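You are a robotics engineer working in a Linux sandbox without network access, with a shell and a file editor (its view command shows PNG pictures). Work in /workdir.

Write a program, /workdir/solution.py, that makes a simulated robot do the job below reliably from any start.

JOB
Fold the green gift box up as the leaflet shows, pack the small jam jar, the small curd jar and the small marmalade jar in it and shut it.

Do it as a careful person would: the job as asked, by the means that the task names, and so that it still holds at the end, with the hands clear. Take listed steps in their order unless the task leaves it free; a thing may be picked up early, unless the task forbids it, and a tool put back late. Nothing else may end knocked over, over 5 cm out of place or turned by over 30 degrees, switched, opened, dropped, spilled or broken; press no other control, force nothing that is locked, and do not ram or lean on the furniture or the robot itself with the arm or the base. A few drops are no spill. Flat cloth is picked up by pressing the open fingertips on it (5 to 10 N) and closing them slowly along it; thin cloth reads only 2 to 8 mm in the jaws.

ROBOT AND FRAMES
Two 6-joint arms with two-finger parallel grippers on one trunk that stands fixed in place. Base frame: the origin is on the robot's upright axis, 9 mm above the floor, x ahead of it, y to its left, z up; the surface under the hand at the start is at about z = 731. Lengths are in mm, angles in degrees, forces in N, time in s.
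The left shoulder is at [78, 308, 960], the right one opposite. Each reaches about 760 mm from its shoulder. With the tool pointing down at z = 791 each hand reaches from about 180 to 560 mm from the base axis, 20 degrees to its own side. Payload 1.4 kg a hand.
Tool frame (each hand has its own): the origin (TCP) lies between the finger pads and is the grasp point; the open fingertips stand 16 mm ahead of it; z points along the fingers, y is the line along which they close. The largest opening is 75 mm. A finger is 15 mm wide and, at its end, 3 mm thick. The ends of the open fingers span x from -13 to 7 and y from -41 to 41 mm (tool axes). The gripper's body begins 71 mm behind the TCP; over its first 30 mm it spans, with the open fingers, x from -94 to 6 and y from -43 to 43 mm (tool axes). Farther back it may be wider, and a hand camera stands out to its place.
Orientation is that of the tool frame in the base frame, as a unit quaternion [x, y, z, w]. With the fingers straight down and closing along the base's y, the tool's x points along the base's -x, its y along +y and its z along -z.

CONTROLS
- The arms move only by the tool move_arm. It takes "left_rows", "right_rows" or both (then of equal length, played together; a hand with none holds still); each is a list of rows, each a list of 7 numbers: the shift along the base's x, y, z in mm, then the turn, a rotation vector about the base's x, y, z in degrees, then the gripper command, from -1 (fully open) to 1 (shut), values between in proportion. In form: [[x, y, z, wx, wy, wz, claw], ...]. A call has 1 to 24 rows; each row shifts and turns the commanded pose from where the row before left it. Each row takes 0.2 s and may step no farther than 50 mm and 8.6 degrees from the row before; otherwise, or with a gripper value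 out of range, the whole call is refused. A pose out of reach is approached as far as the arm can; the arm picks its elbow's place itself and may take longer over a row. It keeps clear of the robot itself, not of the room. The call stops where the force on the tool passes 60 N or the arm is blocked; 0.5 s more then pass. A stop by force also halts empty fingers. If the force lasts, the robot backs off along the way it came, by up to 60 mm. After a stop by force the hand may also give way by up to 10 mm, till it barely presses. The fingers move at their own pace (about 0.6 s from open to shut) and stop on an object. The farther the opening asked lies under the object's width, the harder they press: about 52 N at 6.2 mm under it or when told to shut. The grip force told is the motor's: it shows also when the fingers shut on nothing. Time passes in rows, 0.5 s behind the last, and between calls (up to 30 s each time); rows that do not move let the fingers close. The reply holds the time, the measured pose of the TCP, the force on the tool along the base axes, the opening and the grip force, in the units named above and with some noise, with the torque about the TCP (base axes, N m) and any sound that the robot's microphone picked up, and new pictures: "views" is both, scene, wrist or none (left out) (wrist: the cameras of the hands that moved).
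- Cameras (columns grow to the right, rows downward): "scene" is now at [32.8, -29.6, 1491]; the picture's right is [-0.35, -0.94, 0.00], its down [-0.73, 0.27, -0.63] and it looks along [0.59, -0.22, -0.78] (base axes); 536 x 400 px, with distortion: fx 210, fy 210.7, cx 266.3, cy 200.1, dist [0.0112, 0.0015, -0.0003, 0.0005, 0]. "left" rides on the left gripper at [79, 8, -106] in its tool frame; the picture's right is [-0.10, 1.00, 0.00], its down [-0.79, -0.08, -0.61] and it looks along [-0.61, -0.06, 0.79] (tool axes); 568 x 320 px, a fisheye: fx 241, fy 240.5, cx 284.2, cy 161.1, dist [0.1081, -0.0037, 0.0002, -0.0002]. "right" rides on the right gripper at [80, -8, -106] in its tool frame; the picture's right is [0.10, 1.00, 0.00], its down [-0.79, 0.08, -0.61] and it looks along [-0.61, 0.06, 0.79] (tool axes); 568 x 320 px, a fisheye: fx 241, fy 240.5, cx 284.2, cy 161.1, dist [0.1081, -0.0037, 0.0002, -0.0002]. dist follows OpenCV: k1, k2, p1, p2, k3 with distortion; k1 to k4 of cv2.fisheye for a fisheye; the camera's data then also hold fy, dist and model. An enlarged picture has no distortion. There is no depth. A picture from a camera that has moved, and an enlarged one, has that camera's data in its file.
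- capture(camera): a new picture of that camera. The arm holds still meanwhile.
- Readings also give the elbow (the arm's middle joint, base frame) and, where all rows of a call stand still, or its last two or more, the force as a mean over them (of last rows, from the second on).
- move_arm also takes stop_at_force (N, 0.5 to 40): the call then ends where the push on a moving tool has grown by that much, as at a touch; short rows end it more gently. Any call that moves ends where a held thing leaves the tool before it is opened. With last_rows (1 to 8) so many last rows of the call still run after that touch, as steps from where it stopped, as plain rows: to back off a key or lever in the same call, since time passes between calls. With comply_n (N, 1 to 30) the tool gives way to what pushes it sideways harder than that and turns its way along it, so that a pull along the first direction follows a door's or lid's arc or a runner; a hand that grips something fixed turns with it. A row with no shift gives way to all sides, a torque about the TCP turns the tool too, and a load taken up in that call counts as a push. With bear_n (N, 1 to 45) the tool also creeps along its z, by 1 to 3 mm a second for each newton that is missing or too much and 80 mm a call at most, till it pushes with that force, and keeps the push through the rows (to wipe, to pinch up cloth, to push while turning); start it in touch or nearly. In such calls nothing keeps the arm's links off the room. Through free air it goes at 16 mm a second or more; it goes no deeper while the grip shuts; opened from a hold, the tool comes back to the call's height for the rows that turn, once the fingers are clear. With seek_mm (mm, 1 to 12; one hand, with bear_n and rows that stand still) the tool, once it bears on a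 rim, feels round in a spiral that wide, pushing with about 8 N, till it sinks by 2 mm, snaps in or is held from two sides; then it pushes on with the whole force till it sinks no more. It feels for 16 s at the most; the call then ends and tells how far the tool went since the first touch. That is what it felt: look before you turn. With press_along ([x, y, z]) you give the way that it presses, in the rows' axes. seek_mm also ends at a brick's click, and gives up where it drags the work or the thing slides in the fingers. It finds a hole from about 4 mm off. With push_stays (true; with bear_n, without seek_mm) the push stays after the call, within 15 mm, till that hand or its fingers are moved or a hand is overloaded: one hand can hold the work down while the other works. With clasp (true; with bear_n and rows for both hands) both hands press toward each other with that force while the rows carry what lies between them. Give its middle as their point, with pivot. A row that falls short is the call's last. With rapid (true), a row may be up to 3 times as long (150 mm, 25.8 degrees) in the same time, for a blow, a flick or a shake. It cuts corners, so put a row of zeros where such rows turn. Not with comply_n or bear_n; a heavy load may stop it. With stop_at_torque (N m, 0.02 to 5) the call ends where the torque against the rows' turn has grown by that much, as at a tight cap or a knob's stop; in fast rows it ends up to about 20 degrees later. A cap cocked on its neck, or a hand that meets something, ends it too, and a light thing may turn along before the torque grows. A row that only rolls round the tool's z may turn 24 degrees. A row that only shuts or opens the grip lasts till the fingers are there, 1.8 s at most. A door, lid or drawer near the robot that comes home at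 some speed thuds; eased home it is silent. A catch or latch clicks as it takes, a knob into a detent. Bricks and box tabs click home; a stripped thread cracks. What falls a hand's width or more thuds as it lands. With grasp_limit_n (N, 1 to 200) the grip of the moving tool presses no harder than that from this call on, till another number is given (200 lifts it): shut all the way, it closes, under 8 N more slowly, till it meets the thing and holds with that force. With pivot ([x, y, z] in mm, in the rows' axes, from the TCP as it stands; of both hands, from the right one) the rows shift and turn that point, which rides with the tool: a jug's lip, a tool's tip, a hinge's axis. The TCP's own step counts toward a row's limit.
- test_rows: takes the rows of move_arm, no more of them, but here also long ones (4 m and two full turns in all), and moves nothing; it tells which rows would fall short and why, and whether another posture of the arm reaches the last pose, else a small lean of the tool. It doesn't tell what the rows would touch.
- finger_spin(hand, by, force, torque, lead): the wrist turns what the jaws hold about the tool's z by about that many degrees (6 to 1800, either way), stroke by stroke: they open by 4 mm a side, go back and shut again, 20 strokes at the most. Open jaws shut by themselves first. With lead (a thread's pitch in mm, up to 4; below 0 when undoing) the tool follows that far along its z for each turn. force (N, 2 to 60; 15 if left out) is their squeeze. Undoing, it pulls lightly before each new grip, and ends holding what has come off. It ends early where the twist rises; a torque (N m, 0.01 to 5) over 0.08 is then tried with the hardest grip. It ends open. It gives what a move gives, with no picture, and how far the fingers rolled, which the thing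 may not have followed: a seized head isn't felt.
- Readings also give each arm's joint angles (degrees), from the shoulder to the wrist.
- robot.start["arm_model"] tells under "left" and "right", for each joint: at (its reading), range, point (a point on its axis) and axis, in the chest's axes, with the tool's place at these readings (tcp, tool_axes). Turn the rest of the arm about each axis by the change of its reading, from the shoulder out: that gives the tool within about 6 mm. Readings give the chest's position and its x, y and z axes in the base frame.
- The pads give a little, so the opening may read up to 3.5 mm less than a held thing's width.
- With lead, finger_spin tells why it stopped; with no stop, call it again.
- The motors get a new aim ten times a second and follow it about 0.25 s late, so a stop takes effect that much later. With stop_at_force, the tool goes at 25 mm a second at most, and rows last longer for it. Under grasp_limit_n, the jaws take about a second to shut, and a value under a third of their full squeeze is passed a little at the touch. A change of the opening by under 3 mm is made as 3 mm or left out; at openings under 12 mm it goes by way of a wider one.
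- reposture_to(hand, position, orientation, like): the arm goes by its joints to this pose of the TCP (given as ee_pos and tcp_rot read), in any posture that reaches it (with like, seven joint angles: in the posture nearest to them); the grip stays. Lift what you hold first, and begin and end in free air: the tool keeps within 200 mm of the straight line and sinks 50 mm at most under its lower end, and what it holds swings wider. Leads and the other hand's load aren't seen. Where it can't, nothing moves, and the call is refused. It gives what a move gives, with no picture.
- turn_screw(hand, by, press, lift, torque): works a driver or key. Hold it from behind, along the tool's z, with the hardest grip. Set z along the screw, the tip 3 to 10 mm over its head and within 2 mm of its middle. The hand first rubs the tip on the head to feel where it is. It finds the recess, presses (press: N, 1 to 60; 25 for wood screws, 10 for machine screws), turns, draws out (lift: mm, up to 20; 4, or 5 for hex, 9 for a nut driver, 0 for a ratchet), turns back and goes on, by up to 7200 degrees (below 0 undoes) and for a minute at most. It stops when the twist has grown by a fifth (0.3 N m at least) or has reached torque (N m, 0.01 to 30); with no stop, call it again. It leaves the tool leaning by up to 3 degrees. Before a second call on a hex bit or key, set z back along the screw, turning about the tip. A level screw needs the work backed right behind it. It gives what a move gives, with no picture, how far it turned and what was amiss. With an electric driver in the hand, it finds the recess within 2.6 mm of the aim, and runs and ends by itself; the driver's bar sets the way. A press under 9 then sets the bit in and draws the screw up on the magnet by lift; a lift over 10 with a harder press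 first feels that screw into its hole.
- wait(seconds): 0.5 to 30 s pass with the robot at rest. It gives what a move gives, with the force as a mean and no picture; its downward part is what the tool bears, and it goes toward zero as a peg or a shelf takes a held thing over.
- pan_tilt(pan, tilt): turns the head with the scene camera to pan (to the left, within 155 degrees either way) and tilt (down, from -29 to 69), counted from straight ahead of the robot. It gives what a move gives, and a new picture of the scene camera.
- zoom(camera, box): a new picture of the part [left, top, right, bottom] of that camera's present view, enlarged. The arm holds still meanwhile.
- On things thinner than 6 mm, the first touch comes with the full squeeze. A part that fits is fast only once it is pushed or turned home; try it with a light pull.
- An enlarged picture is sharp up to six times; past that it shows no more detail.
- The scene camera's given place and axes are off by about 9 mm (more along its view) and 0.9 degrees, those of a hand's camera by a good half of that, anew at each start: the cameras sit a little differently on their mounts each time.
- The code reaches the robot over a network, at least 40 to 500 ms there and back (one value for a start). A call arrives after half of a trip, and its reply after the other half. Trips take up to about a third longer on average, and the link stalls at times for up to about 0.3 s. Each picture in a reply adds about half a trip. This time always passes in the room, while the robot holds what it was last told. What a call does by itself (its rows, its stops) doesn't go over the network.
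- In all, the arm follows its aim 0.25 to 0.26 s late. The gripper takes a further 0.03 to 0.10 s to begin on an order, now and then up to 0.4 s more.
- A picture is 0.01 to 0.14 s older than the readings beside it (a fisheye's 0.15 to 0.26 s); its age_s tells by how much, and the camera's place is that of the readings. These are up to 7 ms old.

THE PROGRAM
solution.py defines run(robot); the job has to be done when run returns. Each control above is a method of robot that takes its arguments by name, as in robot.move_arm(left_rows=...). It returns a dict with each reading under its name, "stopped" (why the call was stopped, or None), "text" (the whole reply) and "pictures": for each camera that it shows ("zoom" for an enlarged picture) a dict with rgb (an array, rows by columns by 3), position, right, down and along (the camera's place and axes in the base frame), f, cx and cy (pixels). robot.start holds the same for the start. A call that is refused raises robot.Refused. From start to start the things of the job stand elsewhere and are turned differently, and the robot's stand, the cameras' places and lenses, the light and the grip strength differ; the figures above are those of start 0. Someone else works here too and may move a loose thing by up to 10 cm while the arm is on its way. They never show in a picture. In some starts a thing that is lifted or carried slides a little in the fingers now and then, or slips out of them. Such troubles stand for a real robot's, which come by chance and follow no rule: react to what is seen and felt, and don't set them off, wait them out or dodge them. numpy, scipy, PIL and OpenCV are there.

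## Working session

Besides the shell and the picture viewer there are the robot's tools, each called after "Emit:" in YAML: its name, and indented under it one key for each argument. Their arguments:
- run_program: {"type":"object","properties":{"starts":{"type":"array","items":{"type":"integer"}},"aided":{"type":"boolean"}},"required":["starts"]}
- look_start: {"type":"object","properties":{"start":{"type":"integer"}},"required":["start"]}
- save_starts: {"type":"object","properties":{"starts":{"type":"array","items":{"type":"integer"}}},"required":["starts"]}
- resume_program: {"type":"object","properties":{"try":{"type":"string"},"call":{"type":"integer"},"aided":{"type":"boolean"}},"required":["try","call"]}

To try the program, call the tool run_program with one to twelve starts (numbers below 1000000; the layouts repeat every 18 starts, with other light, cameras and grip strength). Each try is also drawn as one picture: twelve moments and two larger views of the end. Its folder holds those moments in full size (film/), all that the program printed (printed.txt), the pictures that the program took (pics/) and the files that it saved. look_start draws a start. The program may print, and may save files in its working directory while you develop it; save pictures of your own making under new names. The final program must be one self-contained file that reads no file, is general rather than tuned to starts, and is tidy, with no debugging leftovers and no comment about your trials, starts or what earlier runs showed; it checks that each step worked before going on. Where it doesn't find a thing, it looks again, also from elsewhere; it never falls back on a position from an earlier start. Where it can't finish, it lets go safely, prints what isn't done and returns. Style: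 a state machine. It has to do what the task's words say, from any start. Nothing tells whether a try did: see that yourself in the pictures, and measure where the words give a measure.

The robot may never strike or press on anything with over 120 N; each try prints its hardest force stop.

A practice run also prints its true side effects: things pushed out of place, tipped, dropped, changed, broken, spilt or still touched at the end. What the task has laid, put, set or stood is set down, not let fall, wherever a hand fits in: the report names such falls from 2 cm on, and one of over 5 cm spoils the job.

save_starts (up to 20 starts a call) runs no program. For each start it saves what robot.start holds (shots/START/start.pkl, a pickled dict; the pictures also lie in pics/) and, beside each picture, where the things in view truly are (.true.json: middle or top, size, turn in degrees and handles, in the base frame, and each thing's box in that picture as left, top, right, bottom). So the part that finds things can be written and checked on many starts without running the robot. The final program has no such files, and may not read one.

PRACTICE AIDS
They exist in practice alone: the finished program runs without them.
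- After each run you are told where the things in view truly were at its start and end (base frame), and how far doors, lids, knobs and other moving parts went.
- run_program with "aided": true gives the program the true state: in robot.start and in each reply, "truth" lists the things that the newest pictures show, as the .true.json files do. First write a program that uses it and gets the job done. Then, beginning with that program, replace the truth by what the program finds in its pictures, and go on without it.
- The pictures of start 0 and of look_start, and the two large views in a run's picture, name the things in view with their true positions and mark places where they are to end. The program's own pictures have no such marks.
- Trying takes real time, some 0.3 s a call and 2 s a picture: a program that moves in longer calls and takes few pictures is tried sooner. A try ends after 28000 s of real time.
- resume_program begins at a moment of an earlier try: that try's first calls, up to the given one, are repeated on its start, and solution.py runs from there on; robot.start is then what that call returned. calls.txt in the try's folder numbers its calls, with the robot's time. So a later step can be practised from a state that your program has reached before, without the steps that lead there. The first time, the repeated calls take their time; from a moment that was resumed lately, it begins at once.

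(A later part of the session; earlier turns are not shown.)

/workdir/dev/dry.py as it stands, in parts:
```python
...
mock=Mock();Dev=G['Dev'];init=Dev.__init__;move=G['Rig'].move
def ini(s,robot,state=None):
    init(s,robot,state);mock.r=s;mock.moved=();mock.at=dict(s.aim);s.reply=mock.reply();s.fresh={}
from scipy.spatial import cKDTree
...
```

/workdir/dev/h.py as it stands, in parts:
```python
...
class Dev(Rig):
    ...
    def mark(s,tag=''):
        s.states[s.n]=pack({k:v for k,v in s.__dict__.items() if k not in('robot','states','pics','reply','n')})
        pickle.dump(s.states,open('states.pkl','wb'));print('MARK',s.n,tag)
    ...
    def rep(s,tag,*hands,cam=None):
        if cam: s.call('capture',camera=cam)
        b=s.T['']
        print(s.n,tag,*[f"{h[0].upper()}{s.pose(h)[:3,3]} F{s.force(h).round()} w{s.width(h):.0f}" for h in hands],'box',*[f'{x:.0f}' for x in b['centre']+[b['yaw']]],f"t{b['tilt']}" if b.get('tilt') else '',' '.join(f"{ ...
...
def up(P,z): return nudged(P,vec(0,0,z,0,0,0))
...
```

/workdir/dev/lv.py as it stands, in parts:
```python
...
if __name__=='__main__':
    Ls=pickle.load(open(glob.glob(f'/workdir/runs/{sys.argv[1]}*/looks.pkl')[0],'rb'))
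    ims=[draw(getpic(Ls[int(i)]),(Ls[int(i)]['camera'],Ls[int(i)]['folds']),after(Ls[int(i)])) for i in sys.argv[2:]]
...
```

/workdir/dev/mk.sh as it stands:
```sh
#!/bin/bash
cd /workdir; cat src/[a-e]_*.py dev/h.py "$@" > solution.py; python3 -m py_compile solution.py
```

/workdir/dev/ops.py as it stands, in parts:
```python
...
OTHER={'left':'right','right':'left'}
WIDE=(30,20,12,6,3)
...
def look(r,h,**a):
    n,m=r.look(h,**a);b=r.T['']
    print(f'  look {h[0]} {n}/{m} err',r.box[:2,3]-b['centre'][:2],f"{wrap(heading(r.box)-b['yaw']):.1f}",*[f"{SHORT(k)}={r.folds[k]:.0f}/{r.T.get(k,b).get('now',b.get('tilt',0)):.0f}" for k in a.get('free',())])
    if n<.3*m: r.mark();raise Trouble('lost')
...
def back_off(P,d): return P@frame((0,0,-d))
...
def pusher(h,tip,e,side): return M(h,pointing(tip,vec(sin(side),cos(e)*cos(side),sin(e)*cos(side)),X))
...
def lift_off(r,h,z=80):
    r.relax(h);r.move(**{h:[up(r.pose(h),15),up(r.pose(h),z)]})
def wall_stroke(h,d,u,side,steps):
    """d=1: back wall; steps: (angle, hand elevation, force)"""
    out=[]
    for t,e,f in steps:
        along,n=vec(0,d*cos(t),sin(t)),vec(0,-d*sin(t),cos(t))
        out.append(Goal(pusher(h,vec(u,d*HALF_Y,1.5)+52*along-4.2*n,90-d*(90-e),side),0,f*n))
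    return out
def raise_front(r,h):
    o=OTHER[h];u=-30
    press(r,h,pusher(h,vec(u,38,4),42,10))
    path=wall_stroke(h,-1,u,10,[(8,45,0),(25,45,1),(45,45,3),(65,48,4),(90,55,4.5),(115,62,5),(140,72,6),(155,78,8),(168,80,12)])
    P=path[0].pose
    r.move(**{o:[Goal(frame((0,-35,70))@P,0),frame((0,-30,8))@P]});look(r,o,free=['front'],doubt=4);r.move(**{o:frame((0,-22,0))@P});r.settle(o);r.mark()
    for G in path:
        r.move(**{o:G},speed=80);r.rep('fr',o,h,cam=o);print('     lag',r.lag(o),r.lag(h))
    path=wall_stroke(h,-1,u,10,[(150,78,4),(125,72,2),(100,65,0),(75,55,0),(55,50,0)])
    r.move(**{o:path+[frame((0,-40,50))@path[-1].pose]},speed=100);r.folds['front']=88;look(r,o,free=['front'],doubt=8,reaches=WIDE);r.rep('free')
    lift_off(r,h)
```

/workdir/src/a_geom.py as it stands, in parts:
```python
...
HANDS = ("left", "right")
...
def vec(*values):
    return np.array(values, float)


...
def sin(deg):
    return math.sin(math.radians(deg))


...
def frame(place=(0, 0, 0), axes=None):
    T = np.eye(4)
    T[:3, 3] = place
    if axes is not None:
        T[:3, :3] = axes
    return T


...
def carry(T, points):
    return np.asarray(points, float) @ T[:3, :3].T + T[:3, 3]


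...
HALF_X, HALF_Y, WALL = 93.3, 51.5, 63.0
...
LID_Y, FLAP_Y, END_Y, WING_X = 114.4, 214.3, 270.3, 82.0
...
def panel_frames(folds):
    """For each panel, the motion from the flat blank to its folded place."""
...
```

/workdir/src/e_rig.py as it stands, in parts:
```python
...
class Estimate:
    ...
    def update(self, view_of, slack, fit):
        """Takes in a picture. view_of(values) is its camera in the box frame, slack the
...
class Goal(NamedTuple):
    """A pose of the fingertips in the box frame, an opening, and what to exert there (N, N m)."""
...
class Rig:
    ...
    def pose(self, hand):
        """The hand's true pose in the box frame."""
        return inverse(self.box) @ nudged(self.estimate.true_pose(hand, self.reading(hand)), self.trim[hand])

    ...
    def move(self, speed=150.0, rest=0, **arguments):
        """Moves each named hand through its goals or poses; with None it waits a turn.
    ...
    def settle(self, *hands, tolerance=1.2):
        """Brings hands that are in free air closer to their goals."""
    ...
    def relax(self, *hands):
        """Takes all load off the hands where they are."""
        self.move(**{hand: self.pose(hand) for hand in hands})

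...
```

```bash
cd /workdir && cat >> dev/ops.py <<'E'
def raise_walls(r,h):
    o=OTHER[h];u=-30
    path=wall_stroke(h,-1,u,10,[(8,45,0),(25,45,1),(45,45,3),(65,45,4),(90,45,4.5),(115,45,5),(138,40,7)])
    keep=path[-1]._replace(push=-13*Z+1*Y)
    r.move(**{o:path+[keep]},speed=80);r.folds['front']=140;r.rep('front',o,cam=o)
    r.relax(h);r.move(**{h:[back_off(up(r.pose(h),10),10),frame((0,60,60))@r.pose(h)]});r.rep('left alone',o,cam=o);r.mark()
    def chain(t,p,c,e,f):
        fr=panel_frames({'back':t,'lid':p,'flap':r.folds['flap']});v=END_Y-c;T=fr['flap' if v>FLAP_Y else 'lid' if v>LID_Y else 'back']
        return Goal(pusher(h,carry(T,[u,v,-2.7]),e,10),0,f*T[:3,2])
    P=pusher(h,vec(u,END_Y-12,5),38,10)
    r.move(**{h:[frame((0,25,70))@P,frame((0,25,10))@P]});look(r,h,free=['flap'],doubt=4);r.move(**{h:frame((0,20,0))@P});r.settle(h);r.move(**{h:P},speed=80)
    for a in [(10,7,14,32,.5),(20,14,25,30,.7),(30,19,45,30,.9),(45,20,80,30,1.3),(55,17,130,30,2)]:
        r.move(**{h:chain(*a)},speed=80);r.folds.update(back=a[0],lid=a[1]);r.rep(f'b{a[0]}',h,o,cam='scene')
    for t,e,f in [(65,32,4),(90,45,4.5),(115,55,5),(138,60,7)]:
        r.move(**{h:wall_stroke(h,1,u,10,[(t,e,f)]),o:keep._replace(push=-10*Z+3.5*Y)},speed=80);r.folds.update(back=t,lid=8);r.rep(f'b{t}',h,o,cam='scene')
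    r.mark()
    r.move(**{k:wall_stroke(h,d,u,10,[(142,e,16)]) for k,d,e in ((h,1,60),(o,-1,40))},rest=2);r.rep('pressed',h,o,cam='scene')
    r.move(**{k:wall_stroke(h,d,u,10,[(130,45,4),(105,45,2),(80,35,0),(65,30,0)]) for k,d in ((h,1),(o,-1))});r.folds.update(back=80,front=80,lid=5)
    r.move(**{k:frame((0,d*60,40))@r.goal[k].pose for k,d in ((h,1),(o,-1))});look(r,o,free=['front','back','lid','flap'],doubt=8,reaches=WIDE);r.rep('free',cam='scene');r.mark()
E
cat > dev/e30.py <<'E'
def run(robot):
    r=Dev(robot,('048_start10',140))
    raise_walls(r,'right')
E
dev/mk.sh dev/ops.py dev/e30.py && python3 dev/dry.py
```

```text
  ~~ relax 142 [ 21.  87. -90.] r.body:table -44, r.body:back 0, r.body:lid 0, r.wrist:table -2, r.wrist:lid 0, r.cam:table -9, r.cam:lid 5, r.cam:rw 0
  ~~ raise_walls 143 [ 21. 147. -30.] r.f+:back 0, r.f+:lid 0, r.f-:lid 0, r.body:table -40, r.body:back 0, r.body:lid 0, r.body:flap 0, r.wrist:table 3, r.wrist:lid 0, r.cam:table -4, r.cam:rw 0
MARK 145 
  ~~ raise_walls 153 [-30. 179. 117.] r.f+:flap 0, r.f-:flap 0
  ~~ raise_walls 155 [-30. 132. 113.] r.f+:flap 0, r.f-:flap 0, r.body:flap 1
  ~~ raise_walls 157 [-30. 100.  76.] r.f+:lid 0, r.f-:lid 4, r.body:flap 2
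  ~~ raise_walls 159 [-30. -16.  39.] [-30.  77.  47.] r.f+:lid 1, r.body:lid 5
  ~~ raise_walls 161 [-30. -16.  39.] [-30.  56.  54.] r.f+:lid 0, r.f+:lw 2, r.f-:lid 0, r.body:lid 0, r.body:flap 0, r.body:lw 0
  ~~ raise_walls 163 [-30. -16.  39.] [-30.  33.  50.] r.f+:lid 0, r.f-:back 3, r.f-:lid 0, r.body:lid 0, r.body:lw 6, .hands 45
  ~~ raise_walls 165 [-30. -16.  39.] [-30.  16.  39.] r.f+:back 3, r.f+:lid 0, r.f-:back 3, r.f-:lid 3, .hands 26
MARK 167 
  ~~ raise_walls 167 [-30. -13.  37.] [-30.  13.  37.] l.f+:lid 4, l.f+:flap 1, l.f+:lw 5, l.f-:lid 0, l.f-:flap 1, l.f-:lw 3, l.body:lid 1, l.body:flap 0, l.wrist:flap 0, l.cam:lid 4, l.cam:flap 0, .hands 21
  ~~ raise_walls 169 [-30. -77.  47.] [-30.  77.  47.] l.f+:lid 0, l.f+:flap 0, l.f+:lw 1, l.f-:lid 0, l.f-:flap 0, l.f-:lw 1, l.body:lid 0, l.body:flap 0, l.wrist:flap 0, l.cam:flap 0, .hands 25
MARK 173 
calls to 173
```

```bash
cd /workdir && python3 - <<'E'
s=open('dev/ops.py').read()
s=s.replace("vec(u,d*HALF_Y,1.5)+52","vec(u+20*(d+1),d*HALF_Y,1.5)+52").replace("carry(T,[u,v,-2.7])","carry(T,[u+40,v,-2.7])").replace("vec(u,END_Y-12,5)","vec(u+40,END_Y-12,5)")
open('dev/ops.py','w').write(s)
s=open('dev/dry.py').read()
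s=s.replace("mock.moved=();mock.at=dict(s.aim)","mock.moved=HANDS;mock.at=dict(s.aim)")
open('dev/dry.py','w').write(s)
E
dev/mk.sh dev/ops.py dev/e30.py
```

```text
(no output)
```

Emit:
resume_program:
  try: "048_start10"
  call: 140
  aided: true

```text
start 10: the program crashed; ended at 211 s after 7 calls; force stops 0; side effects: preserves box flap is still touched; picture: runs/049_start10/film.png
truly, at the start (base frame, mm): green gift box middle [378.0, 13.0, 750.0], turned -66.0 degrees; small jam jar middle [547.0, 221.0, 768.0], turned -179.0 degrees; green gift box inside top [381.0, 14.0, 751.0], turned -66.0 degrees; small curd jar middle [448.0, 307.0, 768.0], turned 30.0 degrees; small marmalade jar middle [609.0, -188.0, 768.0], turned 60.0 degrees; green gift box right front ear middle [350.0, -124.0, 750.0], turned to -0.0 degrees (shut 90.0, open 0.0); green gift box front wall middle [302.0, -22.0, 750.0], turned to 0.0 degrees (shut 90.0, open 0.0); green gift box right outer wall middle [429.0, -101.0, 750.0], turned to -0.0 degrees (shut 90.0, open 0.0); green gift box right wall top middle [444.0, -133.0, 750.0], turned to -0.0 degrees (shut 90.0, open 0.0); green gift box right inner wall middle [458.0, -164.0, 750.0], turned to -0.0 degrees (shut 90.0, open 0.0); green gift box right back ear middle [498.0, -56.0, 750.0], turned to 0.0 degrees (shut 90.0, open 0.0); green gift box left front ear middle [257.0, 81.0, 750.0], turned to -0.0 degrees (shut 90.0, open 0.0); green gift box back wall middle [454.0, 47.0, 750.0], turned to -0.0 degrees (shut 90.0, open 0.0); green gift box left outer wall middle [326.0, 126.0, 750.0], turned to -0.0 degrees (shut 90.0, open 0.0); green gift box left wall top middle [312.0, 158.0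, 750.0], turned to -0.0 degrees (shut 90.0, open 0.0); green gift box left back ear middle [406.0, 149.0, 750.0], turned to 0.0 degrees (shut 90.0, open 0.0)
truly, at the end (base frame, mm): green gift box middle [392.0, -12.0, 750.0], turned -169.0 degrees; green gift box inside top [392.0, -16.0, 751.0], turned -169.0 degrees; small marmalade jar middle [460.0, -416.0, 768.0], turned -8.0 degrees; green gift box front wall middle [381.0, 45.0, 780.0], turned to 77.2 degrees (shut 90.0, open 0.0); green gift box tuck flap middle [436.0, -249.0, 758.0], turned to 17.0 degrees (shut 90.0, open 0.0); green gift box left front ear middle [491.0, 66.0, 779.0], turned to -1.3 degrees (shut 90.0, open 0.0); green gift box lid middle [422.0, -174.0, 750.0], turned to -0.2 degrees (shut 90.0, open 0.0); green gift box right front ear middle [270.0, 25.0, 779.0], turned to -0.9 degrees (shut 90.0, open 0.0); green gift box left outer wall middle [514.0, 11.0, 750.0], turned to 0.3 degrees (shut 90.0, open 0.0); green gift box right lid wing middle [318.0, -193.0, 750.0], turned to 0.1 degrees (shut 90.0, open 0.0); green gift box back wall middle [407.0, -94.0, 750.0], turned to 0.1 degrees (shut 90.0, open 0.0); green gift box right outer wall middle [269.0, -35.0, 750.0], turned to -0.0 degrees (shut 90.0, open 0.0); green gift box left lid wing middle [525.0, -154.0, 750.0], turned to 0.0 degrees (shut 90.0, open 0.0); green gift box left wall top middle [549.0, 17.0, 750.0], turned to 0.0 degrees (shut 90.0, open 0.0); green gift box left back ear middle [517.0, -72.0, 750.0], turned to 0.1 degrees (shut 90.0, open 0.0); green gift box right wall top middle [234.0, -42.0, 750.0], turned to -0.1 degrees (shut 90.0, open 0.0)
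truly, parts that move: green gift box right front ear turns from 90 (shut) to 0 (open) degrees: -0 at the start, -6.5 to 0.2 on the way, -0.9 at the end; green gift box front wall turns from 90 (shut) to 0 (open) degrees: 0 at the start, 0 to 138 on the way, 77.2 at the end; green gift box right outer wall turns from 90 (shut) to 0 (open) degrees: -0 at the start, -0 to 0.3 on the way, -0 at the end; green gift box right wall top turns from 90 (shut) to 0 (open) degrees: -0 at the start, -0.1 to -0 on the way, -0.1 at the end; green gift box right inner wall turns from 90 (shut) to 0 (open) degrees: -0 at the start, -0 to -0 on the way, -0 at the end; green gift box right back ear turns from 90 (shut) to 0 (open) degrees: 0 at the start, 0 to 0.1 on the way, 0.1 at the end; green gift box left front ear turns from 90 (shut) to 0 (open) degrees: -0 at the start, -6.5 to 0.1 on the way, -1.3 at the end; green gift box back wall turns from 90 (shut) to 0 (open) degrees: -0 at the start, -0 to 0.2 on the way, 0.1 at the end
142 front L[-29.2 -24.2  29.8] F[  1.   4. -12.] w0 box 393 10 750 -170  front=138 lfe=-6 rfe=-6
145 left alone L[-14.3 -41.7   1. ] F[ 1.  3. -6.] w0 box 392 -12 750 -169  front=77 lfe=-1
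MARK 145 
  look r 53/184 err [ 2.  21.4] -0.5 flap=21/17
MARK 147 
Traceback (most recent call last):
  File "solution.py", line 941, in run
    raise_walls(r,'right')
    ~~~~~~~~~~~^^^^^^^^^^^
  File "solution.py", line 930, in raise_walls
    r.move(**{h:[frame((0,25,70))@P,frame((0,25,10))@P]});look(r,h,free=['flap'],doubt=4);r.move(**{h:frame((0,20,0))@P});r.settle(h);r.move(**{h:P},speed=80)
                                                          ~~~~^^^^^^^^^^^^^^^^^^^^^^^^^^^
  File "solution.py", line 839, in look
    if n<.3*m: r.mark();raise Trouble('lost')
                        ^^^^^^^^^^^^^^^^^^^^^
<run_path>.Trouble: lost
```

```bash
cd /workdir && python3 - <<'E'
s=open('dev/ops.py').read()
s=s[:s.index("def raise_front(")].replace("u+20*(d+1)","u")
s+='''
def raise_front(r,h,u=-30):
    o=OTHER[h]
    path=wall_stroke(h,-1,u,10,[(8,45,0),(25,45,1),(45,45,3),(65,45,4),(90,45,4.5),(115,45,5),(136,50,7),(143,50,16)])
    r.move(**{o:path},speed=80,rest=1);r.folds['front']=140;r.rep('front',o,cam=o)
    path=wall_stroke(h,-1,u,10,[(130,50,4),(105,50,2),(80,50,0),(65,50,0)]);r.folds['front']=80
    r.move(**{o:path+[frame((0,-30,70))@path[-1].pose]});look(r,o,free=['front'],doubt=6,reaches=WIDE);r.mark()
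def raise_back(r,h,u=0):
    o=OTHER[h];P=pusher(h,vec(u,-28,4),125,10)
    r.move(**{o:[frame((0,-15,80))@P,up(P,14)]});r.move(**{o:Goal(P,push=-3*Z-2*Y)},speed=30);r.move(**{o:Goal(P,push=-24*Z-2*Y)},speed=100)
    r.relax(h);r.move(**{h:[back_off(up(r.pose(h),10),10),frame((0,60,60))@r.pose(h)]});r.folds['front']=55;r.rep('left alone',o,cam=o);r.mark()
    def chain(t,p,c,e,f):
        fr=panel_frames({'back':t,'lid':p,'flap':r.folds['flap']});v=END_Y-c;T=fr['flap' if v>FLAP_Y else 'lid' if v>LID_Y else 'back']
        return Goal(pusher(h,carry(T,[u,v,-2.7]),e,10),0,f*T[:3,2])
    P=pusher(h,vec(u,END_Y-12,5),38,10)
    r.move(**{h:[frame((0,25,70))@P,frame((0,25,10))@P]});look(r,h,free=['flap'],doubt=4);r.move(**{h:frame((0,20,0))@P});r.settle(h);r.move(**{h:P},speed=80)
    for a in [(10,7,14,32,.5),(20,14,25,30,.7),(30,19,45,30,.9),(45,20,80,30,1.3),(55,17,130,30,2)]:
        r.move(**{h:chain(*a)},speed=80);r.folds.update(back=a[0],lid=a[1]);r.rep(f'b{a[0]}',h,cam='scene')
    for t,e,f in [(65,32,4),(90,45,4.5),(115,50,5),(136,52,8),(143,52,17)]:
        r.move(**{h:wall_stroke(h,1,u,10,[(t,e,f)]),o:r.goal[o]._replace(push=-24*Z+(.6*f*sin(t)-2)*Y)},speed=80);r.folds.update(back=t,lid=min(8,122-t));r.rep(f'b{t}',h,o,cam='scene')
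    r.move(**{h:wall_stroke(h,1,u,10,[(130,50,4),(105,45,2),(80,35,0),(65,30,0)]),o:r.goal[o]._replace(push=-24*Z)});r.folds.update(back=80,lid=0)
    r.move(**{h:frame((0,70,40))@r.goal[h].pose});lift_off(r,o,100);r.folds['front']=65;look(r,o,free=['front','back','lid','flap'],doubt=8,reaches=WIDE);r.rep('free',cam='scene');r.mark()
'''
open('dev/ops.py','w').write(s)
E
cat > dev/e30.py <<'E'
def run(robot):
    r=Dev(robot,('048_start10',140))
    raise_front(r,'right');raise_back(r,'right')
E
dev/mk.sh dev/ops.py dev/e30.py && python3 dev/dry.py
```

```text
MARK 144 
  ~~ raise_back 144 [  0. -28.  18.] l.f+:front 0, l.f-:front 1
  ~~ raise_back 145 [  0. -28.   4.] l.f+:front 0, l.f-:front 0
  ~~ raise_back 146 [  0. -28.   4.] l.f+:front 0, l.f-:front 0
MARK 150 
  ~~ raise_back 158 [  0. 179. 117.] r.f+:flap 0, r.f-:flap 0
  ~~ raise_back 160 [  0. 132. 113.] r.f+:flap 0, r.f-:flap 0, r.body:flap 1
  ~~ raise_back 162 [  0. 100.  76.] r.f+:lid 0, r.f-:lid 4, r.body:flap 2
  ~~ raise_back 164 [  0. -28.   4.] [ 0. 77. 47.] l.f+:front 0, l.body:front 2, r.f+:lid 1, r.body:lid 5
  ~~ raise_back 166 [  0. -28.   4.] [ 0. 56. 54.] l.f+:front 0, l.body:front 2, r.f+:lid 0, r.f-:lid 0, r.body:lid 0, r.body:flap 0, r.body:lw 3
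  ~~ raise_back 168 [  0. -28.   4.] [ 0. 33. 50.] l.f+:front 0, l.body:front 2, r.f+:back 6, r.f+:lid 0, r.f-:back 2, r.f-:lid 0, r.body:lid 5
  ~~ raise_back 170 [  0. -28.   4.] [ 0. 17. 41.] l.f+:front 0, l.body:front 2, r.f+:back 6, r.f+:lid 4
  ~~ raise_back 172 [  0. -28.   4.] [ 0. 12. 36.] l.f+:front 0, l.body:front 2, l.body:flap 3, l.wrist:flap 3
  ~~ raise_back 174 [  0. -28.   4.] [ 0. 77. 47.] l.f+:front 0, l.body:front 2, l.body:lid 1, l.body:flap 0, l.body:lw 4, l.wrist:flap 0
  ~~ relax 176 [ -0. -28.   4.] l.f+:front 0, l.body:front 2
  ~~ lift_off 177 [ -0. -28. 104.] l.f+:front 0, l.body:front 4
MARK 180 
calls to 180
```

Emit:
resume_program:
  try: "048_start10"
  call: 140
  aided: true

```text
start 10: the program crashed; ended at 253 s after 43 calls; force stops 0; side effects: none; picture: runs/050_start10/film.png
truly, at the start (base frame, mm): green gift box middle [378.0, 13.0, 750.0], turned -66.0 degrees; small jam jar middle [547.0, 221.0, 768.0], turned -179.0 degrees; green gift box inside top [381.0, 14.0, 751.0], turned -66.0 degrees; small curd jar middle [448.0, 307.0, 768.0], turned 30.0 degrees; small marmalade jar middle [609.0, -188.0, 768.0], turned 60.0 degrees; green gift box right front ear middle [350.0, -124.0, 750.0], turned to -0.0 degrees (shut 90.0, open 0.0); green gift box front wall middle [302.0, -22.0, 750.0], turned to 0.0 degrees (shut 90.0, open 0.0); green gift box right outer wall middle [429.0, -101.0, 750.0], turned to -0.0 degrees (shut 90.0, open 0.0); green gift box right wall top middle [444.0, -133.0, 750.0], turned to -0.0 degrees (shut 90.0, open 0.0); green gift box right inner wall middle [458.0, -164.0, 750.0], turned to -0.0 degrees (shut 90.0, open 0.0); green gift box right back ear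 middle [498.0, -56.0, 750.0], turned to 0.0 degrees (shut 90.0, open 0.0); green gift box left front ear middle [257.0, 81.0, 750.0], turned to -0.0 degrees (shut 90.0, open 0.0); green gift box back wall middle [454.0, 47.0, 750.0], turned to -0.0 degrees (shut 90.0, open 0.0); green gift box left outer wall middle [326.0, 126.0, 750.0], turned to -0.0 degrees (shut 90.0, open 0.0); green gift box left wall top middle [312.0, 158.0, 750.0], turned to -0.0 degrees (shut 90.0, open 0.0); green gift box left back ear middle [406.0, 149.0, 750.0], turned to 0.0 degrees (shut 90.0, open 0.0)
truly, at the end (base frame, mm): green gift box middle [389.0, 0.0, 750.0], turned -175.0 degrees; small jam jar middle [500.0, 449.0, 768.0], turned -150.0 degrees; green gift box inside top [389.0, -4.0, 751.0], turned -175.0 degrees; small curd jar middle [418.0, 444.0, 768.0], turned 31.0 degrees; small marmalade jar middle [460.0, -416.0, 768.0], turned -8.0 degrees; green gift box lid middle [402.0, -164.0, 750.0], turned to -0.3 degrees (shut 90.0, open 0.0); green gift box front wall middle [383.0, 68.0, 776.0], turned to 57.8 degrees (shut 90.0, open 0.0); green gift box back wall middle [396.0, -83.0, 750.0], turned to 0.2 degrees (shut 90.0, open 0.0); green gift box tuck flap middle [408.0, -241.0, 754.0], turned to 8.6 degrees (shut 90.0, open 0.0); green gift box left lid wing middle [507.0, -155.0, 750.0], turned to 0.1 degrees (shut 90.0, open 0.0); green gift box right front ear middle [271.0, 59.0, 775.0], turned to -0.8 degrees (shut 90.0, open 0.0); green gift box left back ear middle [508.0, -72.0, 750.0], turned to 0.2 degrees (shut 90.0, open 0.0); green gift box right lid wing middle [297.0, -172.0, 750.0], turned to 0.1 degrees (shut 90.0, open 0.0); green gift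 box left front ear middle [496.0, 77.0, 775.0], turned to -0.9 degrees (shut 90.0, open 0.0); green gift box right back ear middle [283.0, -90.0, 750.0], turned to 0.1 degrees (shut 90.0, open 0.0); green gift box right outer wall middle [264.0, -10.0, 750.0], turned to 0.1 degrees (shut 90.0, open 0.0)
truly, parts that move: green gift box right front ear turns from 90 (shut) to 0 (open) degrees: -0 at the start, -12.9 to 0.2 on the way, -0.8 at the end; green gift box front wall turns from 90 (shut) to 0 (open) degrees: 0 at the start, 0 to 141.2 on the way, 57.8 at the end; green gift box right outer wall turns from 90 (shut) to 0 (open) degrees: -0 at the start, -0 to 0.1 on the way, 0.1 at the end; green gift box right wall top turns from 90 (shut) to 0 (open) degrees: -0 at the start, -0 to -0 on the way, -0 at the end; green gift box right inner wall turns from 90 (shut) to 0 (open) degrees: -0 at the start, -0 to -0 on the way, -0 at the end; green gift box right back ear turns from 90 (shut) to 0 (open) degrees: 0 at the start, 0 to 0.1 on the way, 0.1 at the end; green gift box left front ear turns from 90 (shut) to 0 (open) degrees: -0 at the start, -12.9 to 0.1 on the way, -0.9 at the end; green gift box back wall turns from 90 (shut) to 0 (open) degrees: -0 at the start, -0 to 0.2 on the way, 0.2 at the end
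142 front L[-27.8 -16.6  32. ] F[  0.  11. -13.] w0 box 393 10 750 -170  front=141 lfe=-13 rfe=-13
  look l 215/242 err [ 0.9 -0.5] 0.4 front=74/74
MARK 144 
150 left alone L[  3.6 -34.   -1.9] F[  1.  -1. -24.] w0 box 390 -5 750 -176  front=45 flap=20
MARK 150 
  look r 62/160 err [ 4.1 14.7] 6.4 flap=14/16
160 b10 R[  2.5 243.   65.4] F[1. 1. 1.] w0 box 390 -5 750 -176  front=45 flap=9
162 b20 R[  1.9 211.9 104.6] F[1. 1. 0.] w0 box 390 -5 750 -176  front=45 flap=9
164 b30 R[  2.9 172.  122.8] F[1. 2. 0.] w0 box 390 -5 750 -176  front=45 flap=9
166 b45 R[  3.3 123.9 122.7] F[ 1.  1. -0.] w0 box 390 -5 750 -176  front=45 flap=9
168 b55 R[ 3.6 90.4 86.1] F[ 2.  1. -1.] w0 box 390 -5 750 -176  front=45
170 b65 R[ 6.3 62.1 64.1] F[ 2.  2. -1.] w0 L[  4.  -33.5  -1.6] F[  1.   1. -24.] w0 box 390 -5 750 -176  front=45
172 b90 R[ 4.3 37.9 68.2] F[ 1.  1. -0.] w0 L[  4.9 -32.   -1.1] F[  1.   2. -24.] w0 box 390 -5 750 -176  front=45
174 b115 R[ 7.5 19.1 57.7] F[ 1.  1. -1.] w0 L[  4.3 -33.4  -1.4] F[  1.   2. -24.] w0 box 390 -5 750 -176  front=45
176 b136 R[14.8  5.3 33.3] F[ 0.  0. -1.] w0 L[  4.3 -33.1  -1.3] F[  1.   2. -24.] w0 box 390 -5 750 -176  front=45
178 b143 R[27.4  0.2  8.1] F[ 1. -0. -2.] w0 L[  4.3 -30.    0.1] F[  0.   5. -24.] w0 box 390 -5 750 -176  front=45
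  look l 13/239 err [5.1 9.8] 5.4 front=70/58 back=81/0 lid=4/-0 flap=14/9
MARK 183 
Traceback (most recent call last):
  File "solution.py", line 933, in run
    raise_front(r,'right');raise_back(r,'right')
                           ~~~~~~~~~~^^^^^^^^^^^
  File "solution.py", line 930, in raise_back
    r.move(**{h:frame((0,70,40))@r.goal[h].pose});lift_off(r,o,100);r.folds['front']=65;look(r,o,free=['front','back','lid','flap'],doubt=8,reaches=WIDE);r.rep('free',cam='scene');r.mark()
                                                                                        ~~~~^^^^^^^^^^^^^^^^^^^^^^^^^^^^^^^^^^^^^^^^^^^^^^^^^^^^^^^^^^^^^
  File "solution.py", line 839, in look
    if n<.3*m: r.mark();raise Trouble('lost')
                        ^^^^^^^^^^^^^^^^^^^^^
<run_path>.Trouble: lost
```

```bash
cd /workdir && ls runs/050_start10/pics runs/050_start10/film | head -60; cat dev/montage.py; cat > dev/pv.py <<'E'
# usage: pv.py RUN cols scale name... (substring of pics or film/ files)
import sys,glob,cv2,numpy as np
run=glob.glob(f'/workdir/runs/{sys.argv[1]}*')[0];cols=int(sys.argv[2]);S=float(sys.argv[3]);ims=[]
for a in sys.argv[4:]:
    a,*crop=a.split(':')
    for f in sorted(glob.glob(f'{run}/{a}*.png' if '/' in a else f'{run}/pics/*{a}*.png')):
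        im=cv2.imread(f)
        if crop: l,t,r,b=map(int,crop[0].split(','));im=im[t:b,l:r]
        im=cv2.resize(im,None,fx=S,fy=S,interpolation=cv2.INTER_CUBIC if S>1 else cv2.INTER_AREA);cv2.putText(im,f.split('/')[-1][:-4],(3,14),0,.5,(0,255,255),1);ims.append(im)
h=max(i.shape[0] for i in ims);w=max(i.shape[1] for i in ims);out=np.zeros((h*-(-len(ims)//cols),w*cols,3),np.uint8)
for k,i in enumerate(ims): out[k//cols*h:k//cols*h+i.shape[0],k%cols*w:k%cols*w+i.shape[1]]=i
cv2.imwrite('/workdir/view/m.png',out)
E
python3 dev/pv.py 050 2 1 _left _right
```

```text
runs/050_start10/film:
00_198s.png
01_209s.png
02_220s.png
03_232s.png
04_234s.png
05_236s.png
06_238s.png
07_239s.png
08_241s.png
09_244s.png
10_246s.png
11_253s.png

runs/050_start10/pics:
174_left.json
174_left.png
176_left.json
176_left.png
183_left.json
183_left.png
185_right.json
185_right.png
194_scene.json
194_scene.png
196_scene.json
196_scene.png
198_scene.json
198_scene.png
200_scene.json
200_scene.png
202_scene.json
202_scene.png
204_scene.json
204_scene.png
206_scene.json
206_scene.png
208_scene.json
208_scene.png
210_scene.json
210_scene.png
212_scene.json
212_scene.png
217_left.json
217_left.png
import sys, numpy as np
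from PIL import Image, ImageDraw
def montage(files, out, cols=3, scale=1.0, labels=None, crop=None):
    ims=[Image.open(f).convert('RGB') if isinstance(f,str) else Image.fromarray(f) for f in files]
    if crop: ims=[i.crop(crop) for i in ims]
    ims=[i.resize((int(i.width*scale),int(i.height*scale)),Image.LANCZOS) for i in ims]
    w=max(i.width for i in ims);h=max(i.height for i in ims)
    rows=(len(ims)+cols-1)//cols
    M=Image.new('RGB',(w*cols,h*rows))
    for k,i in enumerate(ims):
        d=ImageDraw.Draw(i); d.text((3,3),str(labels[k]) if labels else (files[k][-30:] if isinstance(files[k],str) else str(k)),fill=(255,255,0))
        M.paste(i,((k%cols)*w,(k//cols)*h))
    M.save(out)
if __name__=='__main__':
    montage(sys.argv[4:],sys.argv[1],int(sys.argv[2]),float(sys.argv[3]))
```

View /workdir/view/m.png

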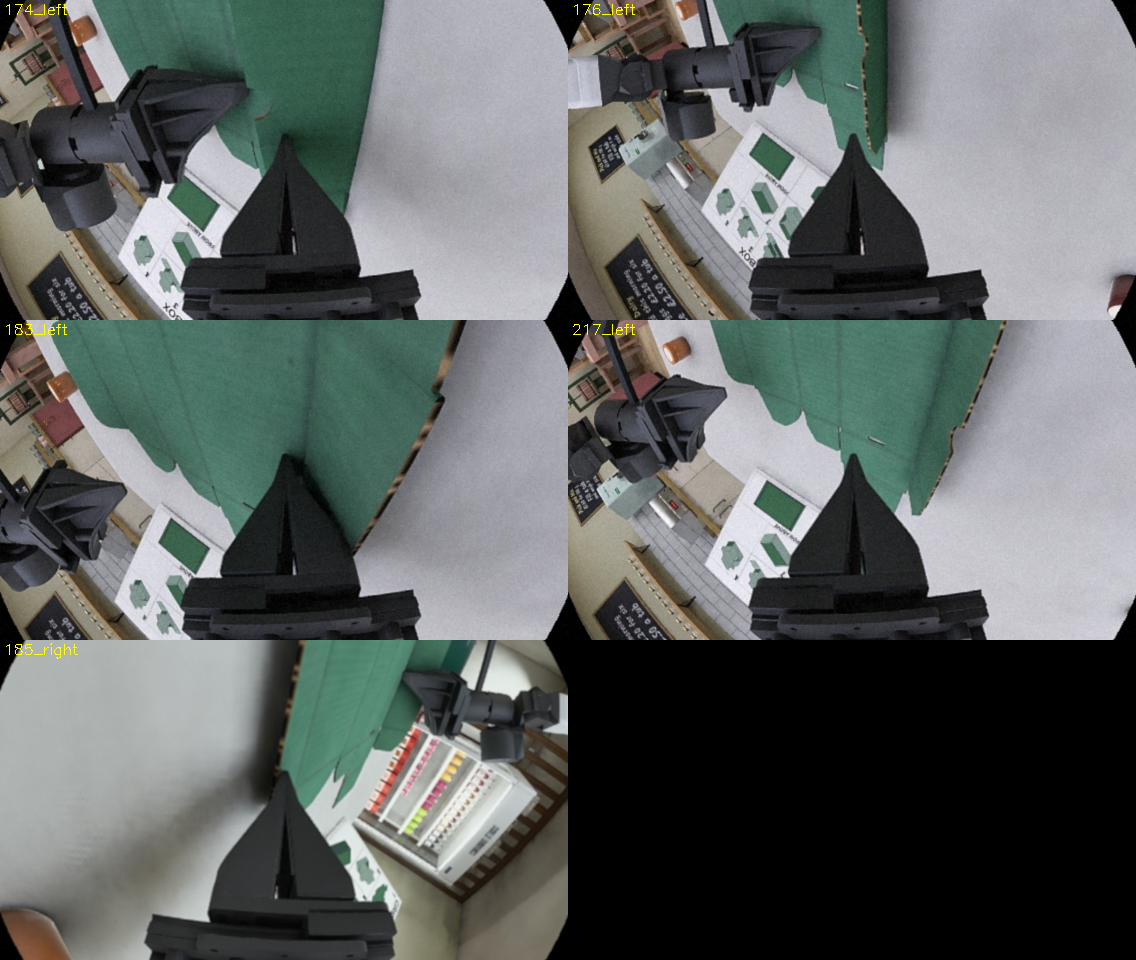

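```bash
cd /workdir && cat > dev/e31.py <<'E'
def run(robot):
    r=Dev(robot,('050_start10',144));h='right';o='left';u=0
    P=pusher(h,vec(u,-28,4),125,10)
    def rep(t): r.rep(t,o,h,cam=o)
    r.move(**{o:[frame((0,-15,80))@P,up(P,14)]});rep('above')
    r.move(**{o:Goal(P,push=-3*Z-2*Y)},speed=30);rep('landed')
    r.move(**{o:Goal(P,push=-12*Z-2*Y)},speed=100);rep('12')
    r.move(**{o:Goal(P,push=-24*Z-2*Y)},speed=100);rep('24')
    G=r.goal[h]
    r.move(**{h:G._replace(push=-11*Z)},speed=60);rep('r11')
    r.move(**{h:G._replace(push=0*Z)},speed=60);rep('r0')
    r.move(**{h:up(G.pose,20)},speed=60);rep('rup')
    for f in (-6,-9,-12,-6,0,4,8,0):
        r.move(**{o:Goal(P,push=-24*Z+f*Y)},speed=60);r.rep(f'f{f}',o,cam=o)
E
dev/mk.sh dev/ops.py dev/e31.py
```

```text
(no output)
```

Emit:
resume_program:
  try: "050_start10"
  call: 144
  aided: true

```text
start 10: the program ran to its end; ended at 235 s after 30 calls; force stops 0; side effects: preserves box is still touched; preserves box front is still touched; picture: runs/051_start10/film.png
truly, at the start (base frame, mm): green gift box middle [378.0, 13.0, 750.0], turned -66.0 degrees; small jam jar middle [547.0, 221.0, 768.0], turned -179.0 degrees; green gift box inside top [381.0, 14.0, 751.0], turned -66.0 degrees; small curd jar middle [448.0, 307.0, 768.0], turned 30.0 degrees; small marmalade jar middle [609.0, -188.0, 768.0], turned 60.0 degrees; green gift box right front ear middle [350.0, -124.0, 750.0], turned to -0.0 degrees (shut 90.0, open 0.0); green gift box front wall middle [302.0, -22.0, 750.0], turned to 0.0 degrees (shut 90.0, open 0.0); green gift box right outer wall middle [429.0, -101.0, 750.0], turned to -0.0 degrees (shut 90.0, open 0.0); green gift box right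 wall top middle [444.0, -133.0, 750.0], turned to -0.0 degrees (shut 90.0, open 0.0); green gift box right inner wall middle [458.0, -164.0, 750.0], turned to -0.0 degrees (shut 90.0, open 0.0); green gift box right back ear middle [498.0, -56.0, 750.0], turned to 0.0 degrees (shut 90.0, open 0.0); green gift box left front ear middle [257.0, 81.0, 750.0], turned to -0.0 degrees (shut 90.0, open 0.0); green gift box back wall middle [454.0, 47.0, 750.0], turned to -0.0 degrees (shut 90.0, open 0.0); green gift box left outer wall middle [326.0, 126.0, 750.0], turned to -0.0 degrees (shut 90.0, open 0.0); green gift box left wall top middle [312.0, 158.0, 750.0], turned to -0.0 degrees (shut 90.0, open 0.0); green gift box left back ear middle [406.0, 149.0, 750.0], turned to 0.0 degrees (shut 90.0, open 0.0)
truly, at the end (base frame, mm): green gift box middle [394.0, 7.0, 751.0], turned -170.0 degrees; small jam jar middle [500.0, 449.0, 768.0], turned -150.0 degrees; green gift box inside top [394.0, 3.0, 753.0], turned -170.0 degrees; small marmalade jar middle [460.0, -416.0, 768.0], turned -8.0 degrees; green gift box front wall middle [381.0, 79.0, 772.0], turned to 48.2 degrees (shut 90.0, open 0.0); green gift box back wall middle [408.0, -75.0, 754.0], turned to -0.4 degrees (shut 90.0, open 0.0); green gift box left back ear middle [519.0, -54.0, 754.0], turned to 0.1 degrees (shut 90.0, open 0.0); green gift box right front ear middle [270.0, 59.0, 771.0], turned to -0.9 degrees (shut 90.0, open 0.0); green gift box left outer wall middle [517.0, 29.0, 752.0], turned to 0.7 degrees (shut 90.0, open 0.0); green gift box lid middle [422.0, -155.0, 756.0], turned to 0.1 degrees (shut 90.0, open 0.0); green gift box left front ear middle [492.0, 98.0, 771.0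], turned to -0.9 degrees (shut 90.0, open 0.0); green gift box right outer wall middle [271.0, -14.0, 752.0], turned to 0.7 degrees (shut 90.0, open 0.0); green gift box right back ear middle [297.0, -93.0, 754.0], turned to 0.1 degrees (shut 90.0, open 0.0); green gift box left lid wing middle [526.0, -136.0, 756.0], turned to 0.1 degrees (shut 90.0, open 0.0); green gift box left wall top middle [551.0, 35.0, 752.0], turned to 0.1 degrees (shut 90.0, open 0.0); green gift box right wall top middle [236.0, -20.0, 752.0], turned to 0.0 degrees (shut 90.0, open 0.0)
truly, parts that move: green gift box right front ear turns from 90 (shut) to 0 (open) degrees: -0 at the start, -12.9 to 0.2 on the way, -0.9 at the end; green gift box front wall turns from 90 (shut) to 0 (open) degrees: 0 at the start, 0 to 141.2 on the way, 48.2 at the end; green gift box right outer wall turns from 90 (shut) to 0 (open) degrees: -0 at the start, -0 to 0.7 on the way, 0.7 at the end; green gift box right wall top turns from 90 (shut) to 0 (open) degrees: -0 at the start, -0 to -0 on the way, 0 at the end; green gift box right inner wall turns from 90 (shut) to 0 (open) degrees: -0 at the start, -0 to -0 on the way, -0 at the end; green gift box right back ear turns from 90 (shut) to 0 (open) degrees: 0 at the start, 0 to 0.1 on the way, 0.1 at the end; green gift box left front ear turns from 90 (shut) to 0 (open) degrees: -0 at the start, -12.9 to 0.1 on the way, -0.9 at the end; green gift box back wall turns from 90 (shut) to 0 (open) degrees: -0 at the start, -0.4 to -0 on the way, -0.4 at the end
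146 above L[ -1.8 -29.1  26. ] F[ 0.  5. -6.] w0 R[-24.2  39.8  -0.2] F[  1.  -1. -22.] w0 box 393 10 750 -170  front=67
148 landed L[  2.6 -38.1   3.4] F[ 0.  4. -8.] w0 R[-24.3  39.8  -0.2] F[  1.  -0. -22.] w0 box 393 10 750 -170  front=47
150 12 L[  2.3 -39.7   1.8] F[  0.   4. -17.] w0 R[-24.3  39.8  -0.3] F[  1.  -0. -22.] w0 box 393 10 750 -170  front=47
152 24 L[  5.9 -45.   -3.7] F[  1.   3. -28.] w0 R[-24.4  39.8  -0.3] F[  1.  -0. -22.] w0 box 393 10 750 -170  front=47
154 r11 L[  6.  -45.   -3.8] F[  1.   3. -28.] w0 R[-24.8  38.5   1.6] F[  1.   0. -11.] w0 box 393 10 750 -170  front=47
156 r0 L[  6.1 -45.1  -3.7] F[  1.   3. -28.] w0 R[-25.7  38.3   4.9] F[ 1. -1. -1.] w0 box 393 10 750 -170  front=47
158 rup L[  6.3 -45.2  -3.6] F[  1.   3. -28.] w0 R[-25.5  38.1  10.8] F[2. 4. 5.] w0 box 393 10 753 -170 t3 front=51
160 f-6 L[  5.4 -47.4  -5.2] F[  1.  -0. -28.] w0 box 393 10 753 -170 t3 front=51
162 f-9 L[  4.  -49.1  -5.3] F[  1.  -2. -29.] w0 box 393 10 753 -170 t3 front=51
164 f-12 L[  3.8 -50.   -5.8] F[  1.  -5. -28.] w0 box 393 11 753 -170 t3 front=51
166 f-6 L[  4.7 -48.3  -5. ] F[  1.   0. -28.] w0 box 393 11 753 -170 t3 front=51
168 f0 L[  6.  -44.3  -1.9] F[  1.   6. -29.] w0 box 393 11 752 -170 t3 front=51
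170 f4 L[  3.8 -41.6   0.6] F[  0.  10. -29.] w0 box 393 10 752 -170 t3 front=50
172 f8 L[  3.2 -36.8   1.7] F[  0.  12. -28.] w0 box 394 7 751 -170 t2 front=48
174 f0 L[  4.9 -41.2  -1.1] F[  0.   5. -28.] w0 box 394 7 751 -170 t2 front=48
```

```bash
cd /workdir && ls runs/051_start10/pics | grep png | head -8; python3 dev/pv.py 051 2 1 $(ls runs/051_start10/pics | grep png | sed -n '1p;2p;6p;7p' | cut -c1-3)
```

```text
176_left.png
178_left.png
181_left.png
183_left.png
185_left.png
187_left.png
189_left.png
192_left.png
```

View /workdir/view/m.png

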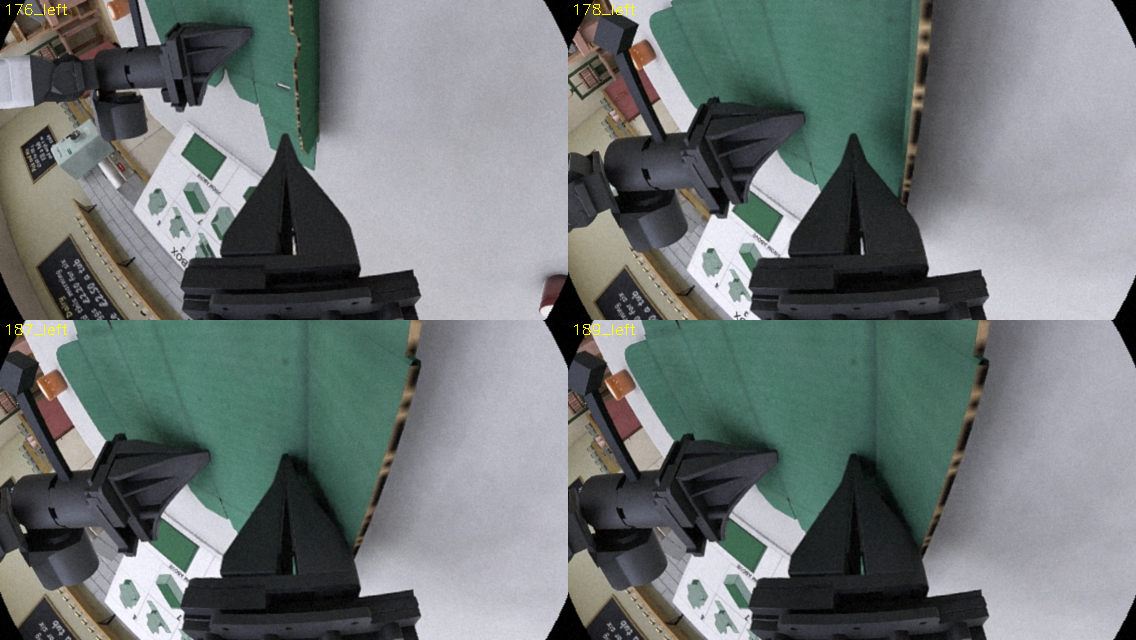

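```bash
cd /workdir && cat runs/046_start10/printed.txt
```

```text
71:f71.2,t0,b0.3,M-0.11 65:f65.9,t0,b-0.0,M-0.05 57:f57.9,t0,b-0.0,M-0.09
  free 58.0 58.0
49:f49.7,t0,b-0.0,M-0.06 38:f40.7,t1,b-0.0,M-0.15 28:f38.7,t9,b-0.0,M0.00
28:f38.7,t9,b-0.0,M0.02
  free 57.0 57.0
60:f60.6,t0,b-0.0,M0.01 75:f75.4,t0,b0.0,M0.05 90:f90.2,t0,b0.0,M0.12
  free 73.8 73.8
```

```bash
cd /workdir && python3 - <<'E'
s=open('dev/ops.py').read()
s=s.replace("vec(u,-28,4),125,10)","vec(u,-26,4),103,18)").replace("-3*Z-2*Y","-3*Z").replace("-24*Z-2*Y)},speed=100","-24*Z)},speed=80").replace("(.6*f*sin(t)-2)*Y","(.5*f*sin(t))*Y")
s=s.replace("r.relax(h);r.move(**{h:[back_off(up(r.pose(h),10),10),frame((0,60,60))@r.pose(h)]});r.folds['front']=55;","lift_off(r,h);")
s=s.replace("    r.relax(h);r.move(**{h:[up(r.pose(h),15),up(r.pose(h),z)]})","    P=r.pose(h);r.move(**{h:[P,up(P,20)]},speed=60);r.move(**{h:up(P,z)})")
s=s.replace("lid=min(8,122-t)","lid=min(8,103-t)").replace("r.folds['front']=65;","").replace("(115,50,5),(136,52,8),(143,52,17)","(115,45,6),(136,45,10),(143,45,19)")
open('dev/ops.py','w').write(s)
E
cat > dev/e30.py <<'E'
def run(robot):
    r=Dev(robot,('050_start10',144))
    raise_back(r,'right')
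E
dev/mk.sh dev/ops.py dev/e30.py && python3 dev/dry.py | cut -c1-150 | grep -E "jm|gap|hands|Err"
```

```text
  ~~ lift_off 148 [-30.  38.  84.] .hands 40
  ~~ raise_back 170 [  0. -26.   4.] [ 0. 17. 41.] l.wrist:flap 5, r.f+:back 6, r.f+:lid 4, .hands 37
  ~~ raise_back 172 [  0. -26.   4.] [ 0. 12. 36.] l.body:lid 1, l.body:flap 0, l.wrist:lid 5, l.wrist:flap 0, .hands 33
  ~~ raise_back 174 [  0. -26.   4.] [ 0. 77. 47.] l.body:lid 2, l.body:flap 0, l.wrist:lid 0, l.wrist:flap 0, .hands 34
```

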